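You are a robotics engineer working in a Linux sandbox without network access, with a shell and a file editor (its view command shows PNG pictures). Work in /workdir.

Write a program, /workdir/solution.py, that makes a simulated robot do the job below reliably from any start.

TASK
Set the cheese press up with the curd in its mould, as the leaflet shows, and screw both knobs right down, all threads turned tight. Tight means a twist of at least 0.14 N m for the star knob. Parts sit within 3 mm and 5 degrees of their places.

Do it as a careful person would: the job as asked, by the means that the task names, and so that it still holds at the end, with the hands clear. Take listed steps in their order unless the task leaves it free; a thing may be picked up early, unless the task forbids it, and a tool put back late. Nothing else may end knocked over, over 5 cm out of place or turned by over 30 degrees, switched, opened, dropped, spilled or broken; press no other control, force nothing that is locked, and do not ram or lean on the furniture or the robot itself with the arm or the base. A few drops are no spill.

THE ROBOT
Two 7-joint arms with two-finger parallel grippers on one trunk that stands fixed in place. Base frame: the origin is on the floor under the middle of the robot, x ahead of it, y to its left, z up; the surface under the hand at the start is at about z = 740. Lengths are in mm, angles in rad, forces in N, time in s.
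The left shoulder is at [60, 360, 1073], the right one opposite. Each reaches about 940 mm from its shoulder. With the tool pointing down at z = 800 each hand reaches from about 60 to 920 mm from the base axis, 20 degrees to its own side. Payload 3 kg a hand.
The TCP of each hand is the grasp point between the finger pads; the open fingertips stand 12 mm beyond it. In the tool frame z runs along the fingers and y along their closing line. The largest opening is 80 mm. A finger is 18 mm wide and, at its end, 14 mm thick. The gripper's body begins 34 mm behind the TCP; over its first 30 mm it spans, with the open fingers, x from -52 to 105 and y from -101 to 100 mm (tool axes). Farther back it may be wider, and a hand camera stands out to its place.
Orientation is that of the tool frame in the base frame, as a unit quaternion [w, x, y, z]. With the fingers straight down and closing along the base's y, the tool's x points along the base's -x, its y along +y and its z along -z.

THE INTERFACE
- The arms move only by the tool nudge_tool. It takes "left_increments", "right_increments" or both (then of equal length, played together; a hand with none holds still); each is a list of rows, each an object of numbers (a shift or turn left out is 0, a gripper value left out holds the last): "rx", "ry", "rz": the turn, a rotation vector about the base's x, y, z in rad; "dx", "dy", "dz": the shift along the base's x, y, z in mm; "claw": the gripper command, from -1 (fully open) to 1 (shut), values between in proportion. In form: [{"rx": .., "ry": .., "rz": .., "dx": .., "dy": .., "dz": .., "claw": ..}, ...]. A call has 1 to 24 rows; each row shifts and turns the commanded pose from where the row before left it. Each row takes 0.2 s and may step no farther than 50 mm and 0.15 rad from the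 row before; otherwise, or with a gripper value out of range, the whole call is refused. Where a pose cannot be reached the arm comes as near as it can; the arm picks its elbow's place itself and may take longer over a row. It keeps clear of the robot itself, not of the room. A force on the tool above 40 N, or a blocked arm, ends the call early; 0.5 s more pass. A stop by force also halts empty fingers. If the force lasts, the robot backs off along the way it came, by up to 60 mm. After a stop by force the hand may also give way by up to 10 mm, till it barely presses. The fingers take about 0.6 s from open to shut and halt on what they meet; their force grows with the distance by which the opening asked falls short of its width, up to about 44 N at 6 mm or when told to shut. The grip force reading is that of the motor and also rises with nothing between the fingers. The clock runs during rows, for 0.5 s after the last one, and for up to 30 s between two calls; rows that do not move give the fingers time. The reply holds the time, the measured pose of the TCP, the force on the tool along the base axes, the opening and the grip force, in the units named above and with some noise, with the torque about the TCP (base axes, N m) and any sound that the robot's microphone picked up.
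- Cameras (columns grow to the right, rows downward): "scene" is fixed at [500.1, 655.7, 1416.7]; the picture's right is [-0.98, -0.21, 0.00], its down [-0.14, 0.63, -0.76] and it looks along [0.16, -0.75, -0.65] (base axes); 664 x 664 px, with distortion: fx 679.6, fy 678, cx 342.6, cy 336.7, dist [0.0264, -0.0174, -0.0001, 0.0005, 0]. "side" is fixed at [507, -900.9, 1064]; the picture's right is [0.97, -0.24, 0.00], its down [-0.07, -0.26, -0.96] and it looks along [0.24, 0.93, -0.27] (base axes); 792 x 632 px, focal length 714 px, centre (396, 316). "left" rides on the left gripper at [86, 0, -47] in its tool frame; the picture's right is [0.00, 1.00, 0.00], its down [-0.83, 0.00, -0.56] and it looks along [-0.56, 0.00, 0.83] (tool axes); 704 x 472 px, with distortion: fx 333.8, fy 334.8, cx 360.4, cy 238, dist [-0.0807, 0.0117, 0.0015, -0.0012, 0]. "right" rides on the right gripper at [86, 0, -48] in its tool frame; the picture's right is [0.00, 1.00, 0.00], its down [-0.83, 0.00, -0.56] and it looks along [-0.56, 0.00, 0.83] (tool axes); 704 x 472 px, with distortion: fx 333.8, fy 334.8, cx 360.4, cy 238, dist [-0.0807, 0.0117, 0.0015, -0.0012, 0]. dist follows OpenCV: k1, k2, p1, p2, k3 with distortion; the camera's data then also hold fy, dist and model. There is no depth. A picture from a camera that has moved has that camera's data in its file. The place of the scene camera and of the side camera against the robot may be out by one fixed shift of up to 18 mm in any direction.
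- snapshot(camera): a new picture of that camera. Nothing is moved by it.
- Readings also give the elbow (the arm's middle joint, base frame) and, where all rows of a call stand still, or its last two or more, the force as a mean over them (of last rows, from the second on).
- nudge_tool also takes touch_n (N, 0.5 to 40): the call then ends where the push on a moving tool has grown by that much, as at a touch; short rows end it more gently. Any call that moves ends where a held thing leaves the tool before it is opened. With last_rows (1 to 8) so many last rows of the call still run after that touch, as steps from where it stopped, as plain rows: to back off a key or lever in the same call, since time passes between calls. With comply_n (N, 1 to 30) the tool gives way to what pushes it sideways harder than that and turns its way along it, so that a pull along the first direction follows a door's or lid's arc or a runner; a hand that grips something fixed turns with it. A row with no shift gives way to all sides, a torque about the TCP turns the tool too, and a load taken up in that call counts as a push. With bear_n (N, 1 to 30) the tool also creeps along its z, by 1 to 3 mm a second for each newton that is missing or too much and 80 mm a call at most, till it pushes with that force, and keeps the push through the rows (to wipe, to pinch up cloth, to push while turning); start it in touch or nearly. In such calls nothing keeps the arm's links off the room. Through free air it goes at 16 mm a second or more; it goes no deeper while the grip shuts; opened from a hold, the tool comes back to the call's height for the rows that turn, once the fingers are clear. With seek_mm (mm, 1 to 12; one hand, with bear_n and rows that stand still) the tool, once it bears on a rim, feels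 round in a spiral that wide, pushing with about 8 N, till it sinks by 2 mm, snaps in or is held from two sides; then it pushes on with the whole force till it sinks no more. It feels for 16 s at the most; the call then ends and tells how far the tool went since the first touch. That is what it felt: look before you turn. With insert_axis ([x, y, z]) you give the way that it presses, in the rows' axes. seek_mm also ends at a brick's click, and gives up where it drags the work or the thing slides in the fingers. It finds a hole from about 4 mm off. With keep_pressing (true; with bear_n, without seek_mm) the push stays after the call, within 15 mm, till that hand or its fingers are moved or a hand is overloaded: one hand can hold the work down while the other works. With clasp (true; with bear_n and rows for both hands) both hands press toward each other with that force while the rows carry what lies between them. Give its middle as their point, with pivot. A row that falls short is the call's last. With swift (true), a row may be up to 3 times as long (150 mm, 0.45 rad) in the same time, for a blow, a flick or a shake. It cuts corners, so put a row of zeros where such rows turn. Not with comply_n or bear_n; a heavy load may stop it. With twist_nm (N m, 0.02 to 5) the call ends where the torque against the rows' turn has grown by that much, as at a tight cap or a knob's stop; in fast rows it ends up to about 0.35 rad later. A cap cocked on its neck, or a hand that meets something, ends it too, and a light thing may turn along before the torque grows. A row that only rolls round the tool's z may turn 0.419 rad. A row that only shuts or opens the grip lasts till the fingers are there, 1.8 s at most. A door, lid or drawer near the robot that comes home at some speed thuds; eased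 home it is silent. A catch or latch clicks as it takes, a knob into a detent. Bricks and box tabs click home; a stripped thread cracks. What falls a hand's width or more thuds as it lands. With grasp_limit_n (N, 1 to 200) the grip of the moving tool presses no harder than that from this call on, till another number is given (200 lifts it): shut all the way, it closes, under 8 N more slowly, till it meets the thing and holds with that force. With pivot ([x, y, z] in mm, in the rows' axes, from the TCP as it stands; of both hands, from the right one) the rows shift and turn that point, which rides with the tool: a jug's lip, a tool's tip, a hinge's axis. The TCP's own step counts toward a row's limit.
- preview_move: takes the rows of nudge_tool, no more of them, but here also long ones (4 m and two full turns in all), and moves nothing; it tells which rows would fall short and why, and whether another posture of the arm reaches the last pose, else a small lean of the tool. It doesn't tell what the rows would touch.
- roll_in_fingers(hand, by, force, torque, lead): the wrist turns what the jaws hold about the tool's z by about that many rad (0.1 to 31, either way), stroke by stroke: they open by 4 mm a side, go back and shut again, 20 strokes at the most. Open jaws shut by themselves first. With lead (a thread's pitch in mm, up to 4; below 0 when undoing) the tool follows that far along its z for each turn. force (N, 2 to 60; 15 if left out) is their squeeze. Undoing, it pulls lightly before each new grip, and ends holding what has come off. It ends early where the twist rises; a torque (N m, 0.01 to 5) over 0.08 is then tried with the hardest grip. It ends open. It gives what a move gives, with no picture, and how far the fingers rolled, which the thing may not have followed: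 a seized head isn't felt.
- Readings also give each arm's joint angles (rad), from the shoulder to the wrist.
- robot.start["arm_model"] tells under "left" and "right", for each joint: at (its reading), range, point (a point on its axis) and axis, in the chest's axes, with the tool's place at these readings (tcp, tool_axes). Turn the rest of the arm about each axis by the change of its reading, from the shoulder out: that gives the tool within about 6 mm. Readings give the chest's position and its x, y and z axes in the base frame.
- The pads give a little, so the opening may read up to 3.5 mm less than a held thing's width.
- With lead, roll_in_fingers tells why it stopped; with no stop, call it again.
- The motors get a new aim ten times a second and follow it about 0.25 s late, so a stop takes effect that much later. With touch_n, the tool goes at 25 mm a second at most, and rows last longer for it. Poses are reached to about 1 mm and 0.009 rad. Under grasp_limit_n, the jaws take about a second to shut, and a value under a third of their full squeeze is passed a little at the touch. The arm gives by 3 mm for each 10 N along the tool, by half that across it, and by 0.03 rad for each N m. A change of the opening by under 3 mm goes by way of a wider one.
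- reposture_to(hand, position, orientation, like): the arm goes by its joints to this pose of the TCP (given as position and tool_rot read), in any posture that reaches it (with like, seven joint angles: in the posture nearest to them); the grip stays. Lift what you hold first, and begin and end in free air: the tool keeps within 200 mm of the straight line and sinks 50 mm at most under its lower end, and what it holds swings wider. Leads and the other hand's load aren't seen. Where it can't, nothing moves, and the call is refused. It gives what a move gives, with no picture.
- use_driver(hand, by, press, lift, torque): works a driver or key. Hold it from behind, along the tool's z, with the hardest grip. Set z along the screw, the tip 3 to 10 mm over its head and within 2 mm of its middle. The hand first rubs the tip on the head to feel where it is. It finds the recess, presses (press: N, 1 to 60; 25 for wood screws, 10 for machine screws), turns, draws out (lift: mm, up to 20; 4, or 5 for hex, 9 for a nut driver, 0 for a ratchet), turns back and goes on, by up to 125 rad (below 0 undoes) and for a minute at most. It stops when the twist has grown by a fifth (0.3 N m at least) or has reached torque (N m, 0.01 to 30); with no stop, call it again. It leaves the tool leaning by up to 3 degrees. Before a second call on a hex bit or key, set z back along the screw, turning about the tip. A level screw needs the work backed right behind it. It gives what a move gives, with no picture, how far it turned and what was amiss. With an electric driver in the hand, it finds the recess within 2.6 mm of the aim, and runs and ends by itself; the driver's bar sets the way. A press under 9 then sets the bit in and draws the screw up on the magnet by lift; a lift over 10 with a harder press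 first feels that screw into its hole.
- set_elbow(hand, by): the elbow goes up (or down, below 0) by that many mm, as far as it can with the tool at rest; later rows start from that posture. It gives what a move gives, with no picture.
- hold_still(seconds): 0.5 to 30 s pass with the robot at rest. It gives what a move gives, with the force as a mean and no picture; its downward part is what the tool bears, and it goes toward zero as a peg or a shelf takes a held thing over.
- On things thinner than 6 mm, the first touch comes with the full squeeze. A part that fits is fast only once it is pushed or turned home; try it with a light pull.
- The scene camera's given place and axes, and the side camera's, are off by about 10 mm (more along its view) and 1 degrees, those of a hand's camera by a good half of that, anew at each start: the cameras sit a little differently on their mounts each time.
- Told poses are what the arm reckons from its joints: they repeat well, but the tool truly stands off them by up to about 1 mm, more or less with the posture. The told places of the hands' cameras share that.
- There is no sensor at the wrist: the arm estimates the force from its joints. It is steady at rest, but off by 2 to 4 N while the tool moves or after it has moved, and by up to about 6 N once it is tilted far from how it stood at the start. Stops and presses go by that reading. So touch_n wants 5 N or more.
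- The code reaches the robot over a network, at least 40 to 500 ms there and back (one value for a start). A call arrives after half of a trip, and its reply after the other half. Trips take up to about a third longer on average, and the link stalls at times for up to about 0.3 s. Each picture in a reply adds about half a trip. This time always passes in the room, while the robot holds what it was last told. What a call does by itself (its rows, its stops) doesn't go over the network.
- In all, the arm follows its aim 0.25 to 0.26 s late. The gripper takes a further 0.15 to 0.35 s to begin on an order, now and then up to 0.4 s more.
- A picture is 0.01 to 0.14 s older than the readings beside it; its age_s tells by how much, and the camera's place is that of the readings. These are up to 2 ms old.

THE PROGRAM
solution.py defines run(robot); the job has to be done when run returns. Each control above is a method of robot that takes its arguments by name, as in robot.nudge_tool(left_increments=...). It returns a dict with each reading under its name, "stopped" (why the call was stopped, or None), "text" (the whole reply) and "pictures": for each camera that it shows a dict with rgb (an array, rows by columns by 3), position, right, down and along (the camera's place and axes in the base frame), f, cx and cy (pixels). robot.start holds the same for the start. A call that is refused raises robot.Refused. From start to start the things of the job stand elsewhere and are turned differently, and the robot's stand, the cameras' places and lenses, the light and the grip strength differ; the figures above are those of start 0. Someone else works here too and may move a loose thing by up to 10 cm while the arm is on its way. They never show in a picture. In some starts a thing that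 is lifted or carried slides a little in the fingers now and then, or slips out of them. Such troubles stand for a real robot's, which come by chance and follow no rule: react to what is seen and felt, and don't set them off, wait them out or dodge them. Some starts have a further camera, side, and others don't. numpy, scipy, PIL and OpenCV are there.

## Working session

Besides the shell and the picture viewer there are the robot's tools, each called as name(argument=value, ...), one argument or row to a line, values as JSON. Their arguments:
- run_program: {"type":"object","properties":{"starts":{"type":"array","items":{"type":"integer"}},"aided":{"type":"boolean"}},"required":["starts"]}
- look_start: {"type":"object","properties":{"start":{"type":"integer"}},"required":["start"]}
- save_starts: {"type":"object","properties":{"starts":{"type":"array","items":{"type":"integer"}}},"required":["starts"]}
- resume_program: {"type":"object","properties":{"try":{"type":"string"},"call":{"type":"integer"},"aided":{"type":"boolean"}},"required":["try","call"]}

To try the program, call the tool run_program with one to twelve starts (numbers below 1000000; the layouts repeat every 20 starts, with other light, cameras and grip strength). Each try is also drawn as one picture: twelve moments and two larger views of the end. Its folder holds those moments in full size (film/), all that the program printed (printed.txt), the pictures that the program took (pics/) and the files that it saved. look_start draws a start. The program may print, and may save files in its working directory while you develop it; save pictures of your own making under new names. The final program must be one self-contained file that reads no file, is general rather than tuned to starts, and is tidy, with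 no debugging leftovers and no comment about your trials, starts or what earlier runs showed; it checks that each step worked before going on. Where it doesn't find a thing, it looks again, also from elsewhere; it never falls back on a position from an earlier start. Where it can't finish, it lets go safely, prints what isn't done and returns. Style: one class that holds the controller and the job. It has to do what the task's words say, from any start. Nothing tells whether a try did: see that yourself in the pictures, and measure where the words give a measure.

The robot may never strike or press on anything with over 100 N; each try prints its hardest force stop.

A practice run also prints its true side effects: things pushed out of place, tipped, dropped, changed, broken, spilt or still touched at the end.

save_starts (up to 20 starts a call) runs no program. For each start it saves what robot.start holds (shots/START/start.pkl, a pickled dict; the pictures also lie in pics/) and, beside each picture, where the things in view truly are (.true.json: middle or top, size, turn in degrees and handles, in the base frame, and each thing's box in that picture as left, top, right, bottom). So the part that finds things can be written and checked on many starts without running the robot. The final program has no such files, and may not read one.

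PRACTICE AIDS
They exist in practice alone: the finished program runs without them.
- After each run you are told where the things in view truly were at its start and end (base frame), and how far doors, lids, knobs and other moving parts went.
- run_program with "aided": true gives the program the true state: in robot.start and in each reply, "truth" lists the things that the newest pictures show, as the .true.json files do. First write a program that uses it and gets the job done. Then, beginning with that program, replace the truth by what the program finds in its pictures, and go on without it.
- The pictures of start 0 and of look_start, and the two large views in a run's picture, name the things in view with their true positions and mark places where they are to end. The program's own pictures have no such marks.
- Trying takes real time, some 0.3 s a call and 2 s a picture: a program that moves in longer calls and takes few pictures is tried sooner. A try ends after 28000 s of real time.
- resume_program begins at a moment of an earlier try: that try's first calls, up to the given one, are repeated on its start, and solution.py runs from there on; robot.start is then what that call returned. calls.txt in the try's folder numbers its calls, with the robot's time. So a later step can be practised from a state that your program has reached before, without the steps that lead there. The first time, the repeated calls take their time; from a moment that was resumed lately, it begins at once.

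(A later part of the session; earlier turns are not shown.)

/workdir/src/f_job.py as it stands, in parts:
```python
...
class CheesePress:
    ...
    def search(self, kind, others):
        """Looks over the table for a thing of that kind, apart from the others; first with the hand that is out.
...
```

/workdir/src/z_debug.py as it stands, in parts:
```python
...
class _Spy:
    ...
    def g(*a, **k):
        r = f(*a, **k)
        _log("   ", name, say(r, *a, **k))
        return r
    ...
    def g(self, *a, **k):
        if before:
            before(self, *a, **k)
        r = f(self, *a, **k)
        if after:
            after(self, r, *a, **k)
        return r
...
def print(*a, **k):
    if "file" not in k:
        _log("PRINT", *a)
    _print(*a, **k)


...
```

```bash
cd /workdir && cat src/z_debug.py | sed -n 1,137p; for s in 91 83 80 108; do echo == $s; grep -n -i "stroke\|lag" runs/021_start$s/log.txt | tail -8; done
```

```text
# ---------------------------------------------------------------- practice only
import pickle, time, traceback, copy, base64, zlib
np.set_printoptions(suppress=True, precision=2, linewidth=220)
_LOG = open("log.txt", "w")
_D = Record(calls=0, job=None, looks=[], t0=time.process_time())


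def _log(*a):
    print(f"[{_D.calls}]", *a, file=_LOG, flush=True)


def _fmt(pose):
    return f"{pose[:3, 3].round(1)} h{heading(pose) / DEG:.1f} t{angle_between(pose[:3, 2], Z) / DEG:.1f}"


def _dif(a, b):
    d = difference(a, b)
    return f"{d[:3].round(2)}{(d[3:] / DEG).round(1)}"


class _Spy:
    def __init__(self, robot):
        self.robot, self.start, self.Refused = robot, robot.start, robot.Refused

    def __getattr__(self, name):
        def call(**k):
            try:
                r = getattr(self.robot, name)(**k)
            except self.Refused as e:
                _log("  ! REFUSED", name, e)
                raise
            _D.calls += 1
            if name == "reposture_to":
                h = k["hand"]
                _log("  reposture", h, np.array(_D.job.reading[h + "_joint angles"]), "->", np.array(r[h + "_joint angles"]), "want", np.array(k["like"]), f"dt {r['time'] - _D.job.reading['time']:.1f}", np.subtract(r[h + "_position"], k["position"]))
            if "twist_nm" in k:
                h = "left" if "left_increments" in k else "right"
                _log("      stroke", len(k[h + "_increments"]), r[h + "_position"], "F", r[h + "_contact_force"], "T", r[h + "_ft_torque"], "w", r[h + "_grip_width"])
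            extra = [l for l in r.get("text", "").split("\n") if not l.startswith(("left", "right", "chest", "time"))]
            if name not in ("snapshot",) and (r.get("stopped") or any("heard" in l for l in extra)):
                h = "left" if "left_increments" in k or k.get("hand") == "left" else "right"
                _log("  !", name, r.get("stopped"), [l for l in extra if "heard" in l], r[h + "_position"], "F", r[h + "_contact_force"], "w", r[h + "_grip_width"])
            return r
        return call


def _wrapf(name, say):
    f = globals()[name]

    def g(*a, **k):
        r = f(*a, **k)
        _log("   ", name, say(r, *a, **k))
        return r
    globals()[name] = g


def _wrapm(name, before=None, after=None):
    f = getattr(CheesePress, name)

    def g(self, *a, **k):
        if before:
            before(self, *a, **k)
        r = f(self, *a, **k)
        if after:
            after(self, r, *a, **k)
        return r
    setattr(CheesePress, name, g)


def _state(self):
    return copy.deepcopy({k: v for k, v in vars(self).items() if k not in ("robot", "reading", "bare", "lookouts")})


def _looked(self, view, hand):
    _D.looks.append(dict(call=_D.calls, view={k: v for k, v in vars(view).items() if k != "image"}, state=_state(self)))


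def _arrived(self, r, hand, *poses, **k):
    e = difference(poses[-1], self.tool(hand))
    if (np.linalg.norm(e[:3]) > 2 or np.linalg.norm(e[3:]) > 0.02) and not self.reading["stopped"]:
        a = posture(hand, poses[-1][None])
        _log("  short", hand, _dif(poses[-1], self.tool(hand)), "goal", poses[-1][:3, 3], "stretch", a.stretch, "roll", a.roll, "q", self.reading[hand + "_joint angles"])


def _surveyed(self, r):
    for t in self.things:
        _log("   ", t.kind, _fmt(t.pose), f"{t.share:.2f} {t.colour:.2f}")
    for h, m in self.mounts.items():
        _log("   ", h, _dif(CAMERA_MOUNT, m))
    cv2.imwrite("bare.png", self.bare.reshape(MAP_SIZE).astype(np.uint8) * 255)


_settle = settle
_wrapf("fit_held", lambda r, view, kind, grip: f"{kind} {r[1]:.2f} {_dif(grip, r[0])}")
_wrapf("fit_standing", lambda r, views, kind, pose, *a, **k: f"{kind} n{len(views)} {r[1]:.2f} {_dif(pose, r[0])}")
_wrapf("fit_rod_tops", lambda r, views, base, rods: f"{r[1]:.2f} {_dif(base, r[0])}")
_wrapf("plan_move", lambda r, part, *a, **k: f"{part.kind} {r.hand} cost {r.cost:.1f} lean {math.asin(np.clip((inverse(part.pose) @ r.tool)[2, 0], -1, 1)) / DEG:.0f} open {r.opening} spot {None if r.spot is None else _fmt(r.spot)}")
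_wrapf("detect", lambda r, kind, *a, **k: f"{kind} " + "; ".join(f"{_fmt(t.pose)} {t.share:.2f} {t.colour:.2f}" for t in r)) if False else None
_wrapf("settle", lambda t, kind, pose, views, *a: f"{t.kind} n{len(views)} {_fmt(t.pose)} {t.share:.2f} {t.colour:.2f}")
_wrapf("sure", lambda r, t: f"{t.kind} {_fmt(t.pose)} {t.share:.2f} {t.colour:.2f} {r}")
_wrapm("look", after=_looked)
_wrapm("move", after=_arrived)
_wrapm("feel", after=_arrived)
_wrapm("survey", after=_surveyed)
_wrapm("shut", after=lambda self, r, hand, force: _log("    shut w", self.width(hand), "g", self.reading[hand + "_grip_force"]))
_wrapm("stroke", after=lambda self, r, hand, knob, angle, manner: _log("    stroked", np.round(r, 2), "grip", manner.grip, "after open", self.reading[hand + "_position"], self.width(hand), self.reading[hand + "_contact_force"], "knob", _fmt(knob.pose)))
_wrapm("let_go", before=lambda self, gap: _log("    let go", _fmt(inverse(self.base.pose) @ self.tool(self.held.hand) @ self.held.grip), "F", self.reading[self.held.hand + "_contact_force"]))
_wrapm("next_leg", before=lambda self: (_log(f"== {(STEPS + [('end', 0)])[len(self.fitted)]} held={bool(self.held)} t={self.reading['time']} cpu={time.process_time() - _D.t0:.0f}"), _D.looks.append(dict(call=_D.calls, state=_state(self)))))
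for _n in ("insert", "put_aside", "drag", "tow", "screw_down", "check_seated", "gather"):
    _wrapm(_n, before=lambda self, *a, _n=_n: _log("  " + _n))
_wrapm("search", before=lambda self, kind, *a: _log("  search", kind))
_wrapf("plan_tow", lambda r, *a: r and f"{r.hand} {r.x} cost {r.cost:.1f} {_dif(a[0][0].pose, r.path[-1] @ a[0][0].pose)}")
_wrapf("plan_righting", lambda r, part, *a: f"{part.kind} {_fmt(part.pose)} cost {r.cost:.1f} " + (f"{r.hand} lean {math.asin(r.tool[2, 0]) / DEG:.0f} spot {_fmt(r.spot)} stance {_fmt(r.stance)}" if r.cost < 1e9 else ""))
_wrapf("detect_anyhow", lambda r, kind, views, *a: f"{kind} n{len(views)} " + "; ".join(f"{_fmt(t.pose)} {t.share:.2f} {t.colour:.2f}" for t in r))
_wrapf("confirm", lambda t, *a: f"{t.kind} {_fmt(t.pose)} {t.share:.2f} {t.colour:.2f}")
_wrapf("plan_drag", lambda r, *a: r and f"{r.hand} {r.path[-1][:2, 3]}")
_wrapf("plan_clearing", lambda r, *a: r and f"{r.part.kind} {r.hand} {_fmt(r.spot)}")
_print = print


def print(*a, **k):
    if "file" not in k:
        _log("PRINT", *a)
    _print(*a, **k)


def run(robot):
    job = _D.job = CheesePress(_Spy(robot))
    try:
        _main(job) if "_main" in globals() else job.run()
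    except BaseException:
        print(traceback.format_exc()[-1500:])
    finally:
        _log("end t", job.reading["time"], "cpu", time.process_time() - _D.t0)
        pickle.dump(dict(looks=_D.looks, bare=None if job.bare is None else np.packbits(job.bare)), open("looks.pkl", "wb"))
== 91
655:[891]       stroke 15 [773.6, -4.4, 947.6] F [1.3, -1.9, -1.2] T [-0.26, -0.04, 0.05] w 34.5
656:[892]     stroked [2.08 0.  ] grip 20 after open [773.6, -4.4, 947.6] 48.5 [-0.1, 0.5, -2.7] knob [773.2  -3.3 929.4] h-29.9 t0.0
660:[898]       stroke 16 [774.3, -4.6, 947.5] F [3.0, -1.0, 0.0] T [-0.2, -0.01, 0.17] w 34.5
661:[899]     stroked [2.11 0.  ] grip 20 after open [774.4, -4.7, 947.4] 47.5 [-0.6, -0.1, -3.0] knob [773.1  -3.2 928.9] h-149.7 t0.0
665:[905]       stroke 15 [773.8, -3.5, 947.2] F [0.3, -0.5, -0.5] T [0.25, -0.18, 0.1] w 33.8
667:[906]     stroked [1.54 1.  ] grip 20 after open [773.8, -3.5, 947.1] 48.5 [-0.3, -1.0, -0.4] knob [773.2  -3.2 928.4] h121.5 t0.0
670:[912]       stroke 3 [775.1, -2.3, 946.9] F [-3.1, 0.8, 0.0] T [-0.03, -0.37, 0.44] w 34.2
671:[913]     stroked [0.39 0.  ] grip 30 after open [775.0, -2.3, 946.9] 48.0 [-1.3, 0.6, -1.4] knob [774.3  -2.9 928.8] h115.3 t0.0
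== 83
628:[853]       stroke 15 [773.8, -176.3, 946.5] F [1.5, 0.3, 2.0] T [0.07, 0.2, -0.02] w 34.5
629:[854]     stroked [2.09 0.  ] grip 20 after open [773.7, -176.5, 945.3] 48.4 [-0.5, -2.5, -1.6] knob [ 773.7 -175.7  929.8] h-110.2 t0.0
632:[859]       stroke 15 [773.9, -176.4, 946.4] F [-2.0, -4.5, 1.9] T [0.21, 0.03, -0.05] w 34.5
633:[860]     stroked [2.09 0.  ] grip 20 after open [774.2, -175.2, 944.8] 48.4 [0.5, -2.5, -1.4] knob [ 773.6 -175.9  929.4] h130.0 t0.0
636:[865]       stroke 16 [773.5, -176.5, 946.0] F [-0.2, -2.3, -0.2] T [0.25, -0.13, -0.1] w 34.5
638:[866]     stroked [2.09 1.  ] grip 20 after open [773.5, -176.2, 945.9] 48.4 [1.2, -1.6, -1.2] knob [ 773.7 -176.   928.8] h10.6 t0.0
641:[871]       stroke 3 [773.3, -175.7, 945.4] F [-1.0, -2.8, 2.0] T [0.35, -0.11, 0.26] w 34.2
642:[872]     stroked [0.38 0.  ] grip 30 after open [774.2, -176.3, 944.5] 48.1 [0.3, -2.2, -2.5] knob [ 773.5 -175.8  928.8] h-10.3 t0.0
== 80
592:[822]       stroke 15 [602.6, 60.5, 946.6] F [1.7, -5.4, 4.2] T [0.23, -0.04, 0.07] w 34.6
593:[823]     stroked [2.09 0.  ] grip 20 after open [602.5, 60.5, 946.5] 48.5 [-2.1, -1.5, 1.5] knob [603.   61.3 929.6] h29.7 t0.0
597:[829]       stroke 15 [602.8, 60.4, 946.5] F [-2.1, 0.4, 4.0] T [-0.2, -0.16, -0.05] w 34.6
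599:[830]     stroked [1.66 1.  ] grip 20 after open [602.7, 60.4, 946.5] 48.5 [-1.0, -0.5, 3.1] knob [602.7  61.2 929.4] h-65.2 t0.0
602:[835]       stroke 3 [602.8, 61.0, 946.1] F [-1.0, -3.7, 4.7] T [0.14, -0.03, 0.02] w 34.3
603:[836]     stroked [0.4 0. ] grip 30 after open [602.9, 61.3, 945.3] 48.2 [-2.7, -0.6, 2.3] knob [603.1  61.  929.1] h-87.0 t0.0
606:[842]       stroke 3 [602.6, 61.0, 945.7] F [-3.1, -0.4, 2.2] T [-0.37, -0.13, 0.41] w 34.0
607:[843]     stroked [0.39 0.  ] grip 30 after open [602.6, 61.0, 945.2] 48.2 [-2.5, 0.4, 2.6] knob [602.8  61.2 929.2] h-102.1 t0.0
== 108
561:[751]       stroke 15 [673.3, 56.0, 946.3] F [3.6, -1.3, 1.4] T [-0.05, 0.16, 0.19] w 34.6
562:[752]     stroked [2.09 0.  ] grip 20 after open [672.4, 56.7, 945.5] 48.6 [0.3, 0.7, -0.5] knob [673.3  55.9 929.9] h-90.0 t0.0
565:[757]       stroke 15 [673.1, 56.1, 946.1] F [1.9, -0.2, 1.9] T [-0.12, -0.17, 0.11] w 34.6
566:[758]     stroked [2.09 0.  ] grip 20 after open [673.1, 56.1, 946.1] 47.5 [-1.6, 1.0, 0.2] knob [673.1  56.  929.7] h149.8 t0.0
569:[763]       stroke 15 [673.4, 56.3, 944.9] F [0.2, 0.1, 4.5] T [-0.03, -0.05, 0.04] w 33.8
570:[764]     stroked [2.08 0.  ] grip 20 after open [673.2, 56.4, 943.5] 47.9 [-0.8, 0.7, 1.7] knob [673.4  55.8 929.3] h30.0 t0.0
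573:[770]       stroke 3 [674.3, 56.8, 945.4] F [4.3, -2.2, 2.1] T [0.01, 0.03, 0.29] w 33.4
574:[771]     stroked [0.39 0.  ] grip 30 after open [674.3, 56.8, 945.3] 48.6 [-0.7, -0.3, 1.0] knob [673.1  56.1 929.2] h19.7 t0.0
```

```bash
cd /workdir && cat > tmp/tight.py <<'E'
import sys,re,glob
for run in sys.argv[1:]:
  for d in sorted(glob.glob(f"runs/{run}_start*")):
    L=open(d+"/log.txt").read().split("\n")
    out=[]
    idx=[i for i,l in enumerate(L) if "stroked" in l]
    # group by screw_down
    groups=[];cur=None
    for i,l in enumerate(L):
        if l.endswith("screw_down"): cur=[];groups.append(cur)
        if "stroked" in l:
            m=re.search(r"stroked \[\s*([-\d.]+)\s+([\d.]+)\s*\] grip (\d+)",l)
            nxt=next((x for x in L[i+1:i+6] if "fit_standing knob" in x),"")
            mm=re.findall(r"\[([^\]]*)\]",nxt)
            lag=mm[-1].split()[-1] if len(mm)>1 else "?"
            sh=nxt.split("n1 ")[-1][:4]
            tz=re.search(r"T \[([^\]]*)\]",next(x for x in L[i::-1] if " stroke " in x)).group(1).split(",")[-1]
            cur.append(f"{m.group(1)}{'!' if m.group(2).startswith('1') else ''}{'F' if m.group(3)=='30' else ''}/lag{lag}/T{tz.strip()}")
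    print(d[5:], " || ".join(f"n{len(g)} "+" ".join(g[-3:]) for g in groups))
    for l in L:
        if "PRINT" in l and "tight" not in l or "heard" in l: print("      ",l[:170])
E
python3 tmp/tight.py 021
```

```text
021_start108 n20 2.09/lag0.1/T0.09 0.67!/lag1.4/T-0.1 0.4F/lag12.1/T0.07 || n19 2.09/lag-0.3/T0.11 2.08/lag12./T0.04 0.39F/lag14.9/T0.29
       [298] PRINT Setback: the spring is not where it was
021_start80 n21 1.81/lag-0.1/T-0.03 2.09/lag14.9/T0.07 0.39F/lag17./T0.31 || n28 1.66!/lag1./T-0.05 0.4F/lag7.4/T0.02 0.39F/lag22./T0.41
021_start83 n20 2.07/lag2.4/T0.0 0.7!/lag1.4/T-0.21 0.39F/lag19.8/T0.42 || n19 2.09/lag0.3/T-0.05 2.09!/lag1.1/T-0.1 0.38F/lag21.9/T0.26
       [545] PRINT Setback: the knob does not go in
021_start91 n24 1.34/lag-0.1/T0.0 1.42!/lag18.7/T0.13 0.39F/lag22./T0.51 || n21 2.11/lag-0.7/T0.17 1.54!/lag16.1/T0.1 0.39F/lag21.7/T0.44
       [83] PRINT Setback: the tray is not where it was
```

View /workdir/runs/021_start91/film.png

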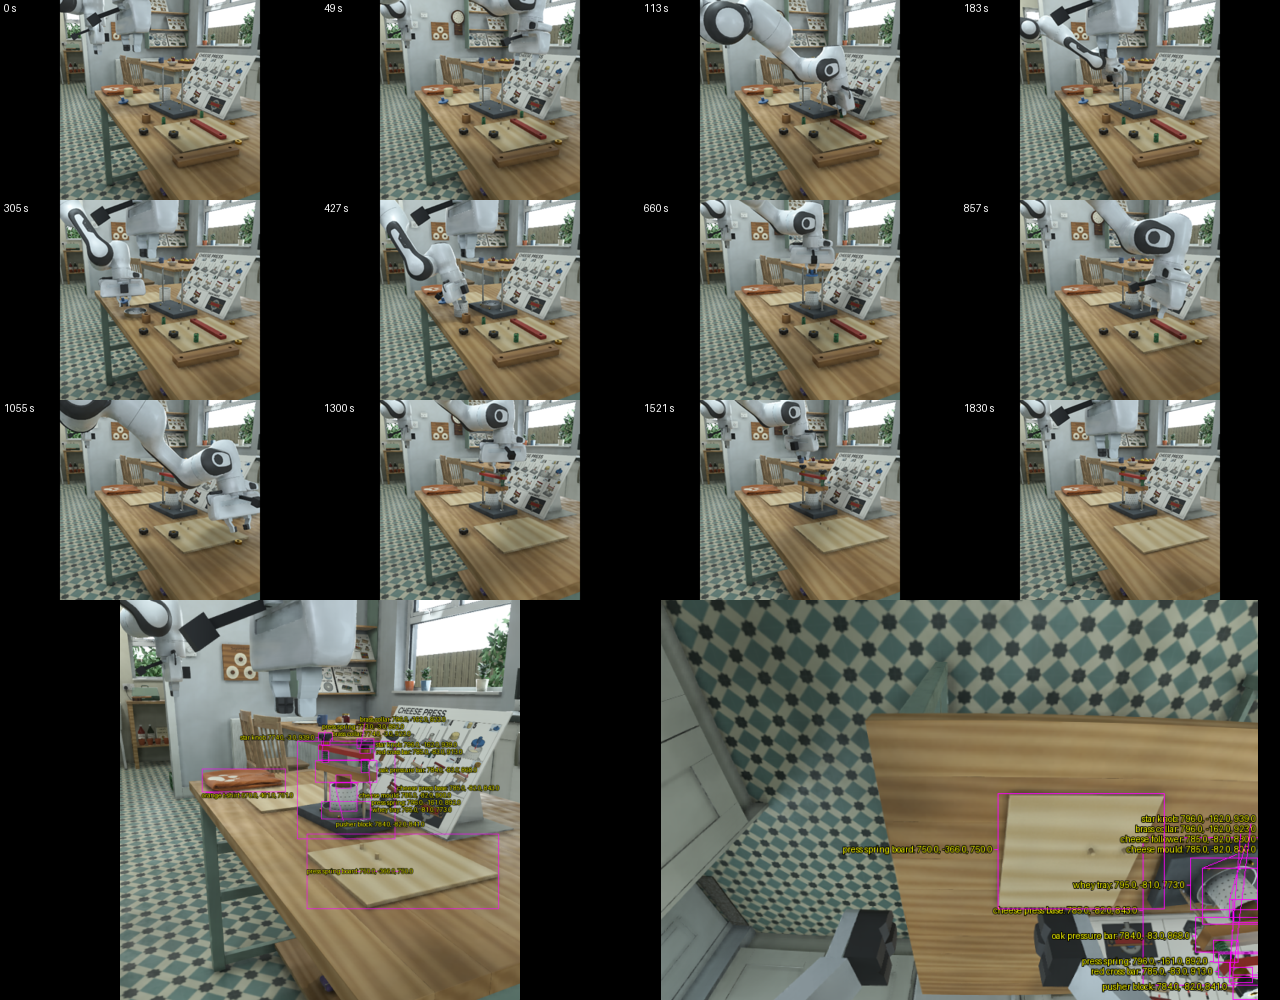

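```bash
cd /workdir && cp -r src tmp/src_0124_0410 && cat src/b_models.py
```

```text
# ---------------------------------------------------------------- solid models

def circle(radius, z, x=0.0, y=0.0, gap=2.0):
    """Points and tangents along a level circle."""
    angles = np.linspace(0, 2 * math.pi, max(10, int(2 * math.pi * radius / gap)), endpoint=False)
    cos, sin = np.cos(angles), np.sin(angles)
    return np.c_[x + radius * cos, y + radius * sin, z + 0 * cos, -sin, cos, 0 * cos]


def line(a, b, gap=2.0):
    """Points and tangents along a straight edge."""
    a, b = np.array(a, float), np.array(b, float)
    count = max(2, int(np.linalg.norm(b - a) / gap))
    share = (np.arange(count)[:, None] + 0.5) / count
    return np.c_[a + share * (b - a), np.tile(unit(b - a), (count, 1))]


def rectangle(half_x, half_y, z, gap):
    corners = [(half_x, half_y, z), (-half_x, half_y, z), (-half_x, -half_y, z), (half_x, -half_y, z)]
    return np.vstack([line(corners[k - 1], corners[k], gap) for k in range(4)])


def block_edges(half_x, half_y, low, high, gap):
    posts = [line((x, y, low), (x, y, high), gap) for x in (-half_x, half_x) for y in (-half_y, half_y)]
    return np.vstack([rectangle(half_x, half_y, low, gap), rectangle(half_x, half_y, high, gap)] + posts)


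def steps(low, high, gap):
    return np.linspace(low, high, max(2, math.ceil(abs(high - low) / gap) + 1))


def box_skin(low, high, gap):
    """Points all over the faces of a box."""
    spans = [steps(a, b, gap) for a, b in zip(low, high)]
    faces = [np.meshgrid(*[span[[0, -1]] if k == axis else span for k, span in enumerate(spans)]) for axis in range(3)]
    return np.vstack([np.stack(face, -1).reshape(-1, 3) for face in faces])


def tube_skin(x, y, bore, outer, low, high, gap):
    """Points all over the ends and the outer wall of a tube."""
    rings = [(r, z) for r in steps(bore, outer, gap) for z in (low, high)] + [(outer, z) for z in steps(low, high, gap)]
    return np.vstack([circle(r, z, x, y, gap)[:, :3] for r, z in rings])


def model(edges, tubes=(), boxes=(), walls=(), wire=None, **facts):
    """tubes: x, y, bore radius, outer radius, low z, high z. boxes: low corner, high corner.
    walls: x, y, radius, low z, high z of the round walls whose outline shows against the ground.
    wire: points and tangents along the middle of a spring's wire."""
    skin = [tube_skin(*tube, 1.5) for tube in tubes] + [box_skin(*box, 1.8) for box in boxes]
    return Record(edges=np.vstack(edges), tubes=np.array(tubes, float).reshape(-1, 6), walls=list(walls), wire=wire,
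                  boxes=np.array(boxes, float).reshape(-1, 2, 3), skin=np.vstack(skin or [np.zeros((0, 3))]), **facts)


def star(radius, z):
    angles = np.linspace(0, 2 * math.pi, 60, endpoint=False)
    reach = radius + 1.45 * np.cos(6 * angles)
    points = np.c_[reach * np.cos(angles), reach * np.sin(angles), z + 0 * angles]
    return np.c_[points, unit(np.roll(points, -1, 0) - np.roll(points, 1, 0))]


def coil(radius, heights):
    """A spring's wire, by its heights after 0, 1, 6 and 7 turns."""
    turns = np.linspace(0, 7, 182)
    points = np.c_[radius * np.cos(2 * math.pi * turns), radius * np.sin(2 * math.pi * turns),
                   np.interp(turns, (0, 1, 6, 7), heights)]
    return model([np.zeros((0, 6))], wire=np.c_[points, unit(np.gradient(points, axis=0))])


def six_around(radius):
    return [(radius * math.cos(k * math.pi / 3), radius * math.sin(k * math.pi / 3)) for k in range(6)]


def beside_spout(edges):
    return edges[(edges[:, 1] > 0) | (np.abs(edges[:, 0]) > 12)]


def bar_model(half_x, half_y, height):
    return model([block_edges(half_x, half_y, 0, height, 4.0)]
                 + [circle(4.9, z, x, gap=1.3) for x in RODS for z in (0, height)],
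                 boxes=[((-half_x, -half_y, 0), (half_x, half_y, height))], height=height, radius=100.0)


def board_model(half_x, half_y, pegs=()):
    """The pegs are too faint to tell which way round a board lies, so they count at both sides."""
    return model([rectangle(half_x, half_y, 7.7, 8.0)], [(k * x, k * y, 0, 3.6, 8, 20) for x, y in pegs for k in (-1, 1)],
                 [((-half_x, -half_y, 0), (half_x, half_y, 7.7))], height=8.0, radius=175.0)


WIRE = 1.55
RODS, ROD_TOP, DECK = (-80.0, 80.0), 205.5, 22.5
BASE_PINS = [(-15, -55), (15, -55), (-39.7, 39.7), (39.7, 39.7)]
SPOUT = [line((x, -53, 10), (x, -72, 10)) for x in (-11, -8, 8, 11)] + [line((-10.5, -74, 3), (10.5, -74, 3))]
TRAY_TUBES = [(0, 0, 48.9, 52, 0, 17.1), (0, 0, 0, 52, 0, 3)] + [(x, y, 0, r, 0, z) for x, y in six_around(35.5)
                                                                 for r, z in ((2.7, 8), (1.4, 9.5))]
TRAY_MARKS = model(SPOUT + [circle(2.7, z, x, y, 1.5) for x, y in six_around(35.5) for z in (3, 8)], TRAY_TUBES,
                   walls=[(x, y, 2.7, 3, 8) for x, y in six_around(35.5)])
COIL = coil(6.3, (1.55, 3.75, 26.25, 28.45))

# Each origin is the middle of the underside. The tray's spout and the base's close pins lie along -y.
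SHAPES = {
    "base": model(
        [rectangle(109.8, 67.2, 22.2, 6.0)] + [circle(2.9, DECK, x, y) for x, y in BASE_PINS]
        + [circle(r, z, x) for x in RODS for r, z in ((3.0, 205.3), (3.9, 179.7), (7.8, 25.2))],
        [(x, 0, 0, r, DECK, z) for x in RODS for r, z in ((3.9, 203.8), (3.0, 205.3), (7.8, 25.2))]
        + [(x, y, 0, 2.9, DECK, 30.5) for x, y in BASE_PINS], [((-109.8, -67.2, 0), (109.8, 67.2, 22.2))],
        [(x, 0, 3.9, low, high) for x in RODS for low, high in ((30, 179), (181, 203))],
        height=DECK, radius=130.0),
    "rod top": model([circle(3.0, 205.3, gap=0.8), circle(3.9, 203.8, gap=0.8), circle(3.9, 179.7, gap=1.0)],
                     [(0, 0, 0, 3.9, 150, 203.8), (0, 0, 0, 3.0, 150, 205.3)],
                     walls=[(0, 0, 3.9, 181, 203), (0, 0, 3.9, 160, 179)], height=ROD_TOP, radius=4.0),
    "tray": model(
        [beside_spout(circle(r, z, gap=gap)) for r, z, gap in ((52, 17.1, 3), (48.9, 17.1, 3), (52, 0, 6), (48.9, 3, 8))]
        + SPOUT + [circle(2.7, 8, x, y)[::2] for x, y in six_around(35.5)], TRAY_TUBES,
        [((-11, -74, 0), (11, -50, 3)), ((-11, -72, 0), (-8, -50, 10)), ((8, -72, 0), (11, -50, 10))],
        [(0, 0, 52, 0, 17)], height=17.1, radius=75.0),
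    "mould": model([circle(r, z) for r in (32, 29.3) for z in (0, 64)], [(0, 0, 29.3, 32, 0, 64)],
                   walls=[(0, 0, 32, 0, 64)], height=64.0, radius=32.0),
    "curd": model([circle(24, 48), circle(27.1, 45), circle(27.1, 2.8)],
                  [(0, 0, 0, 27.1, 2.8, 45), (0, 0, 0, 24, 0, 48)], walls=[(0, 0, 27.1, 3, 45)], height=48.0, radius=27.0),
    "follower": model([circle(28, 7.4), circle(28, 1), circle(6.7, 27.6), circle(7.9, 26), circle(7.9, 7.4)],
                      [(0, 0, 0, 28, 0.9, 7.4), (0, 0, 0, 7.9, 0, 26), (0, 0, 0, 6.7, 0, 27.6)],
                      walls=[(0, 0, 28, 1, 7.4), (0, 0, 7.9, 8, 26)], height=27.6, radius=28.0),
    "pusher": model([circle(r, z, gap=1.5) for r, z in ((17.8, 35), (8.5, 34.3), (17.8, 0), (8.5, 0.7))],
                    [(0, 0, 8.5, 17.8, 0.7, 34.3), (0, 0, 9.3, 17.8, 0, 35)], walls=[(0, 0, 17.8, 0, 35)],
                    height=35.0, radius=18.0),
    "oak bar": bar_model(97.7, 20.0, 17.7),
    "spring": model([circle(r, z, gap=1.3) for r, z in ((7.8, 28), (4.8, 28), (7.8, 2), (4.8, 2))],
                    [(0, 0, 4.8, 7.8, 2, 28)], walls=[(0, 0, 7.8, 2, 28)], height=30.0, radius=8.0),
    "red bar": bar_model(95.9, 11.9, 11.7),
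    "collar": model([circle(r, z, gap=1.0) for r, low in ((11, 0), (5.5, 0), (4.5, 1.1)) for z in (low, 9 - low)],
                    [(0, 0, 4.5, 11, 1.1, 7.9), (0, 0, 5.5, 11, 0, 9)], walls=[(0, 0, 11, 0, 9)],
                    height=9.0, radius=11.0),
    "knob": model([star(15, 18.8), star(16.5, 17.2), star(16.5, 7.2)]
                  + [circle(r, z, gap=1.3) for r, z in ((7.55, 18.8), (4.25, 18), (8.7, 0))],
                  [(0, 0, 5.2, 15, 7.2, 18.4), (0, 0, 4.25, 8.7, 0, 18)]
                  + [(x, y, 0, 5, 7.2, 17.2) for x, y in six_around(12.9)],
                  walls=[(0, 0, 8.7, 0, 7)], height=18.8, radius=18.0),
    "square board": board_model(124.8, 124.8),
    "peg board": board_model(114.9, 129.8, [(-80, -30), (-25, -30)]),
    "leaflet": model([line((0, -218, 0), (0, 218, 0), 8.0)] + [line((0, y, 0), (200, y, 0), 8.0) for y in (-218, 218)],
                     boxes=[((0, -218, -3), (320, 218, 0))], height=0.0, radius=220.0),
}


def pad_marks(opening):
    """The edges of the dark finger pads, in the tool's frame."""
    marks = [((8.75, 9.2, -4.5), (8.75, 9.2, 7.5)), ((7.75, 8.26, -5.66), (-7.75, 8.26, -5.66)),
             ((-8.75, 1, -5.66), (-8.75, 7.5, -5.66)), ((6.34, 1, 11.24), (6.34, 8.5, 11.24)),
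             ((-8.75, -0.13, -4.5), (-8.75, -0.13, 0))]
    return model([line(*[(x, side * (opening / 2 + y), z) for x, y, z in mark], gap=1.0)
                  for side in (-1, 1) for mark in marks])


def fingers(opening):
    """The two fingers as boxes in the tool's frame."""
    boxes = []
    for side, (half, inner, outer, back, front) in itertools.product((-1, 1), (
            (8.8, 0, 14, -5.7, 9.5), (6.8, 0, 14, 9.5, 12.2), (9.5, 8, 21, -14, -5.7), (10.5, 13, 27, -34, -14))):
        near, far = sorted((side * (opening / 2 + inner), side * (opening / 2 + outer)))
        boxes.append(((-half, near, back), (half, far, front)))
    return Record(tubes=np.zeros((0, 6)), boxes=np.array(boxes), wire=None)
```

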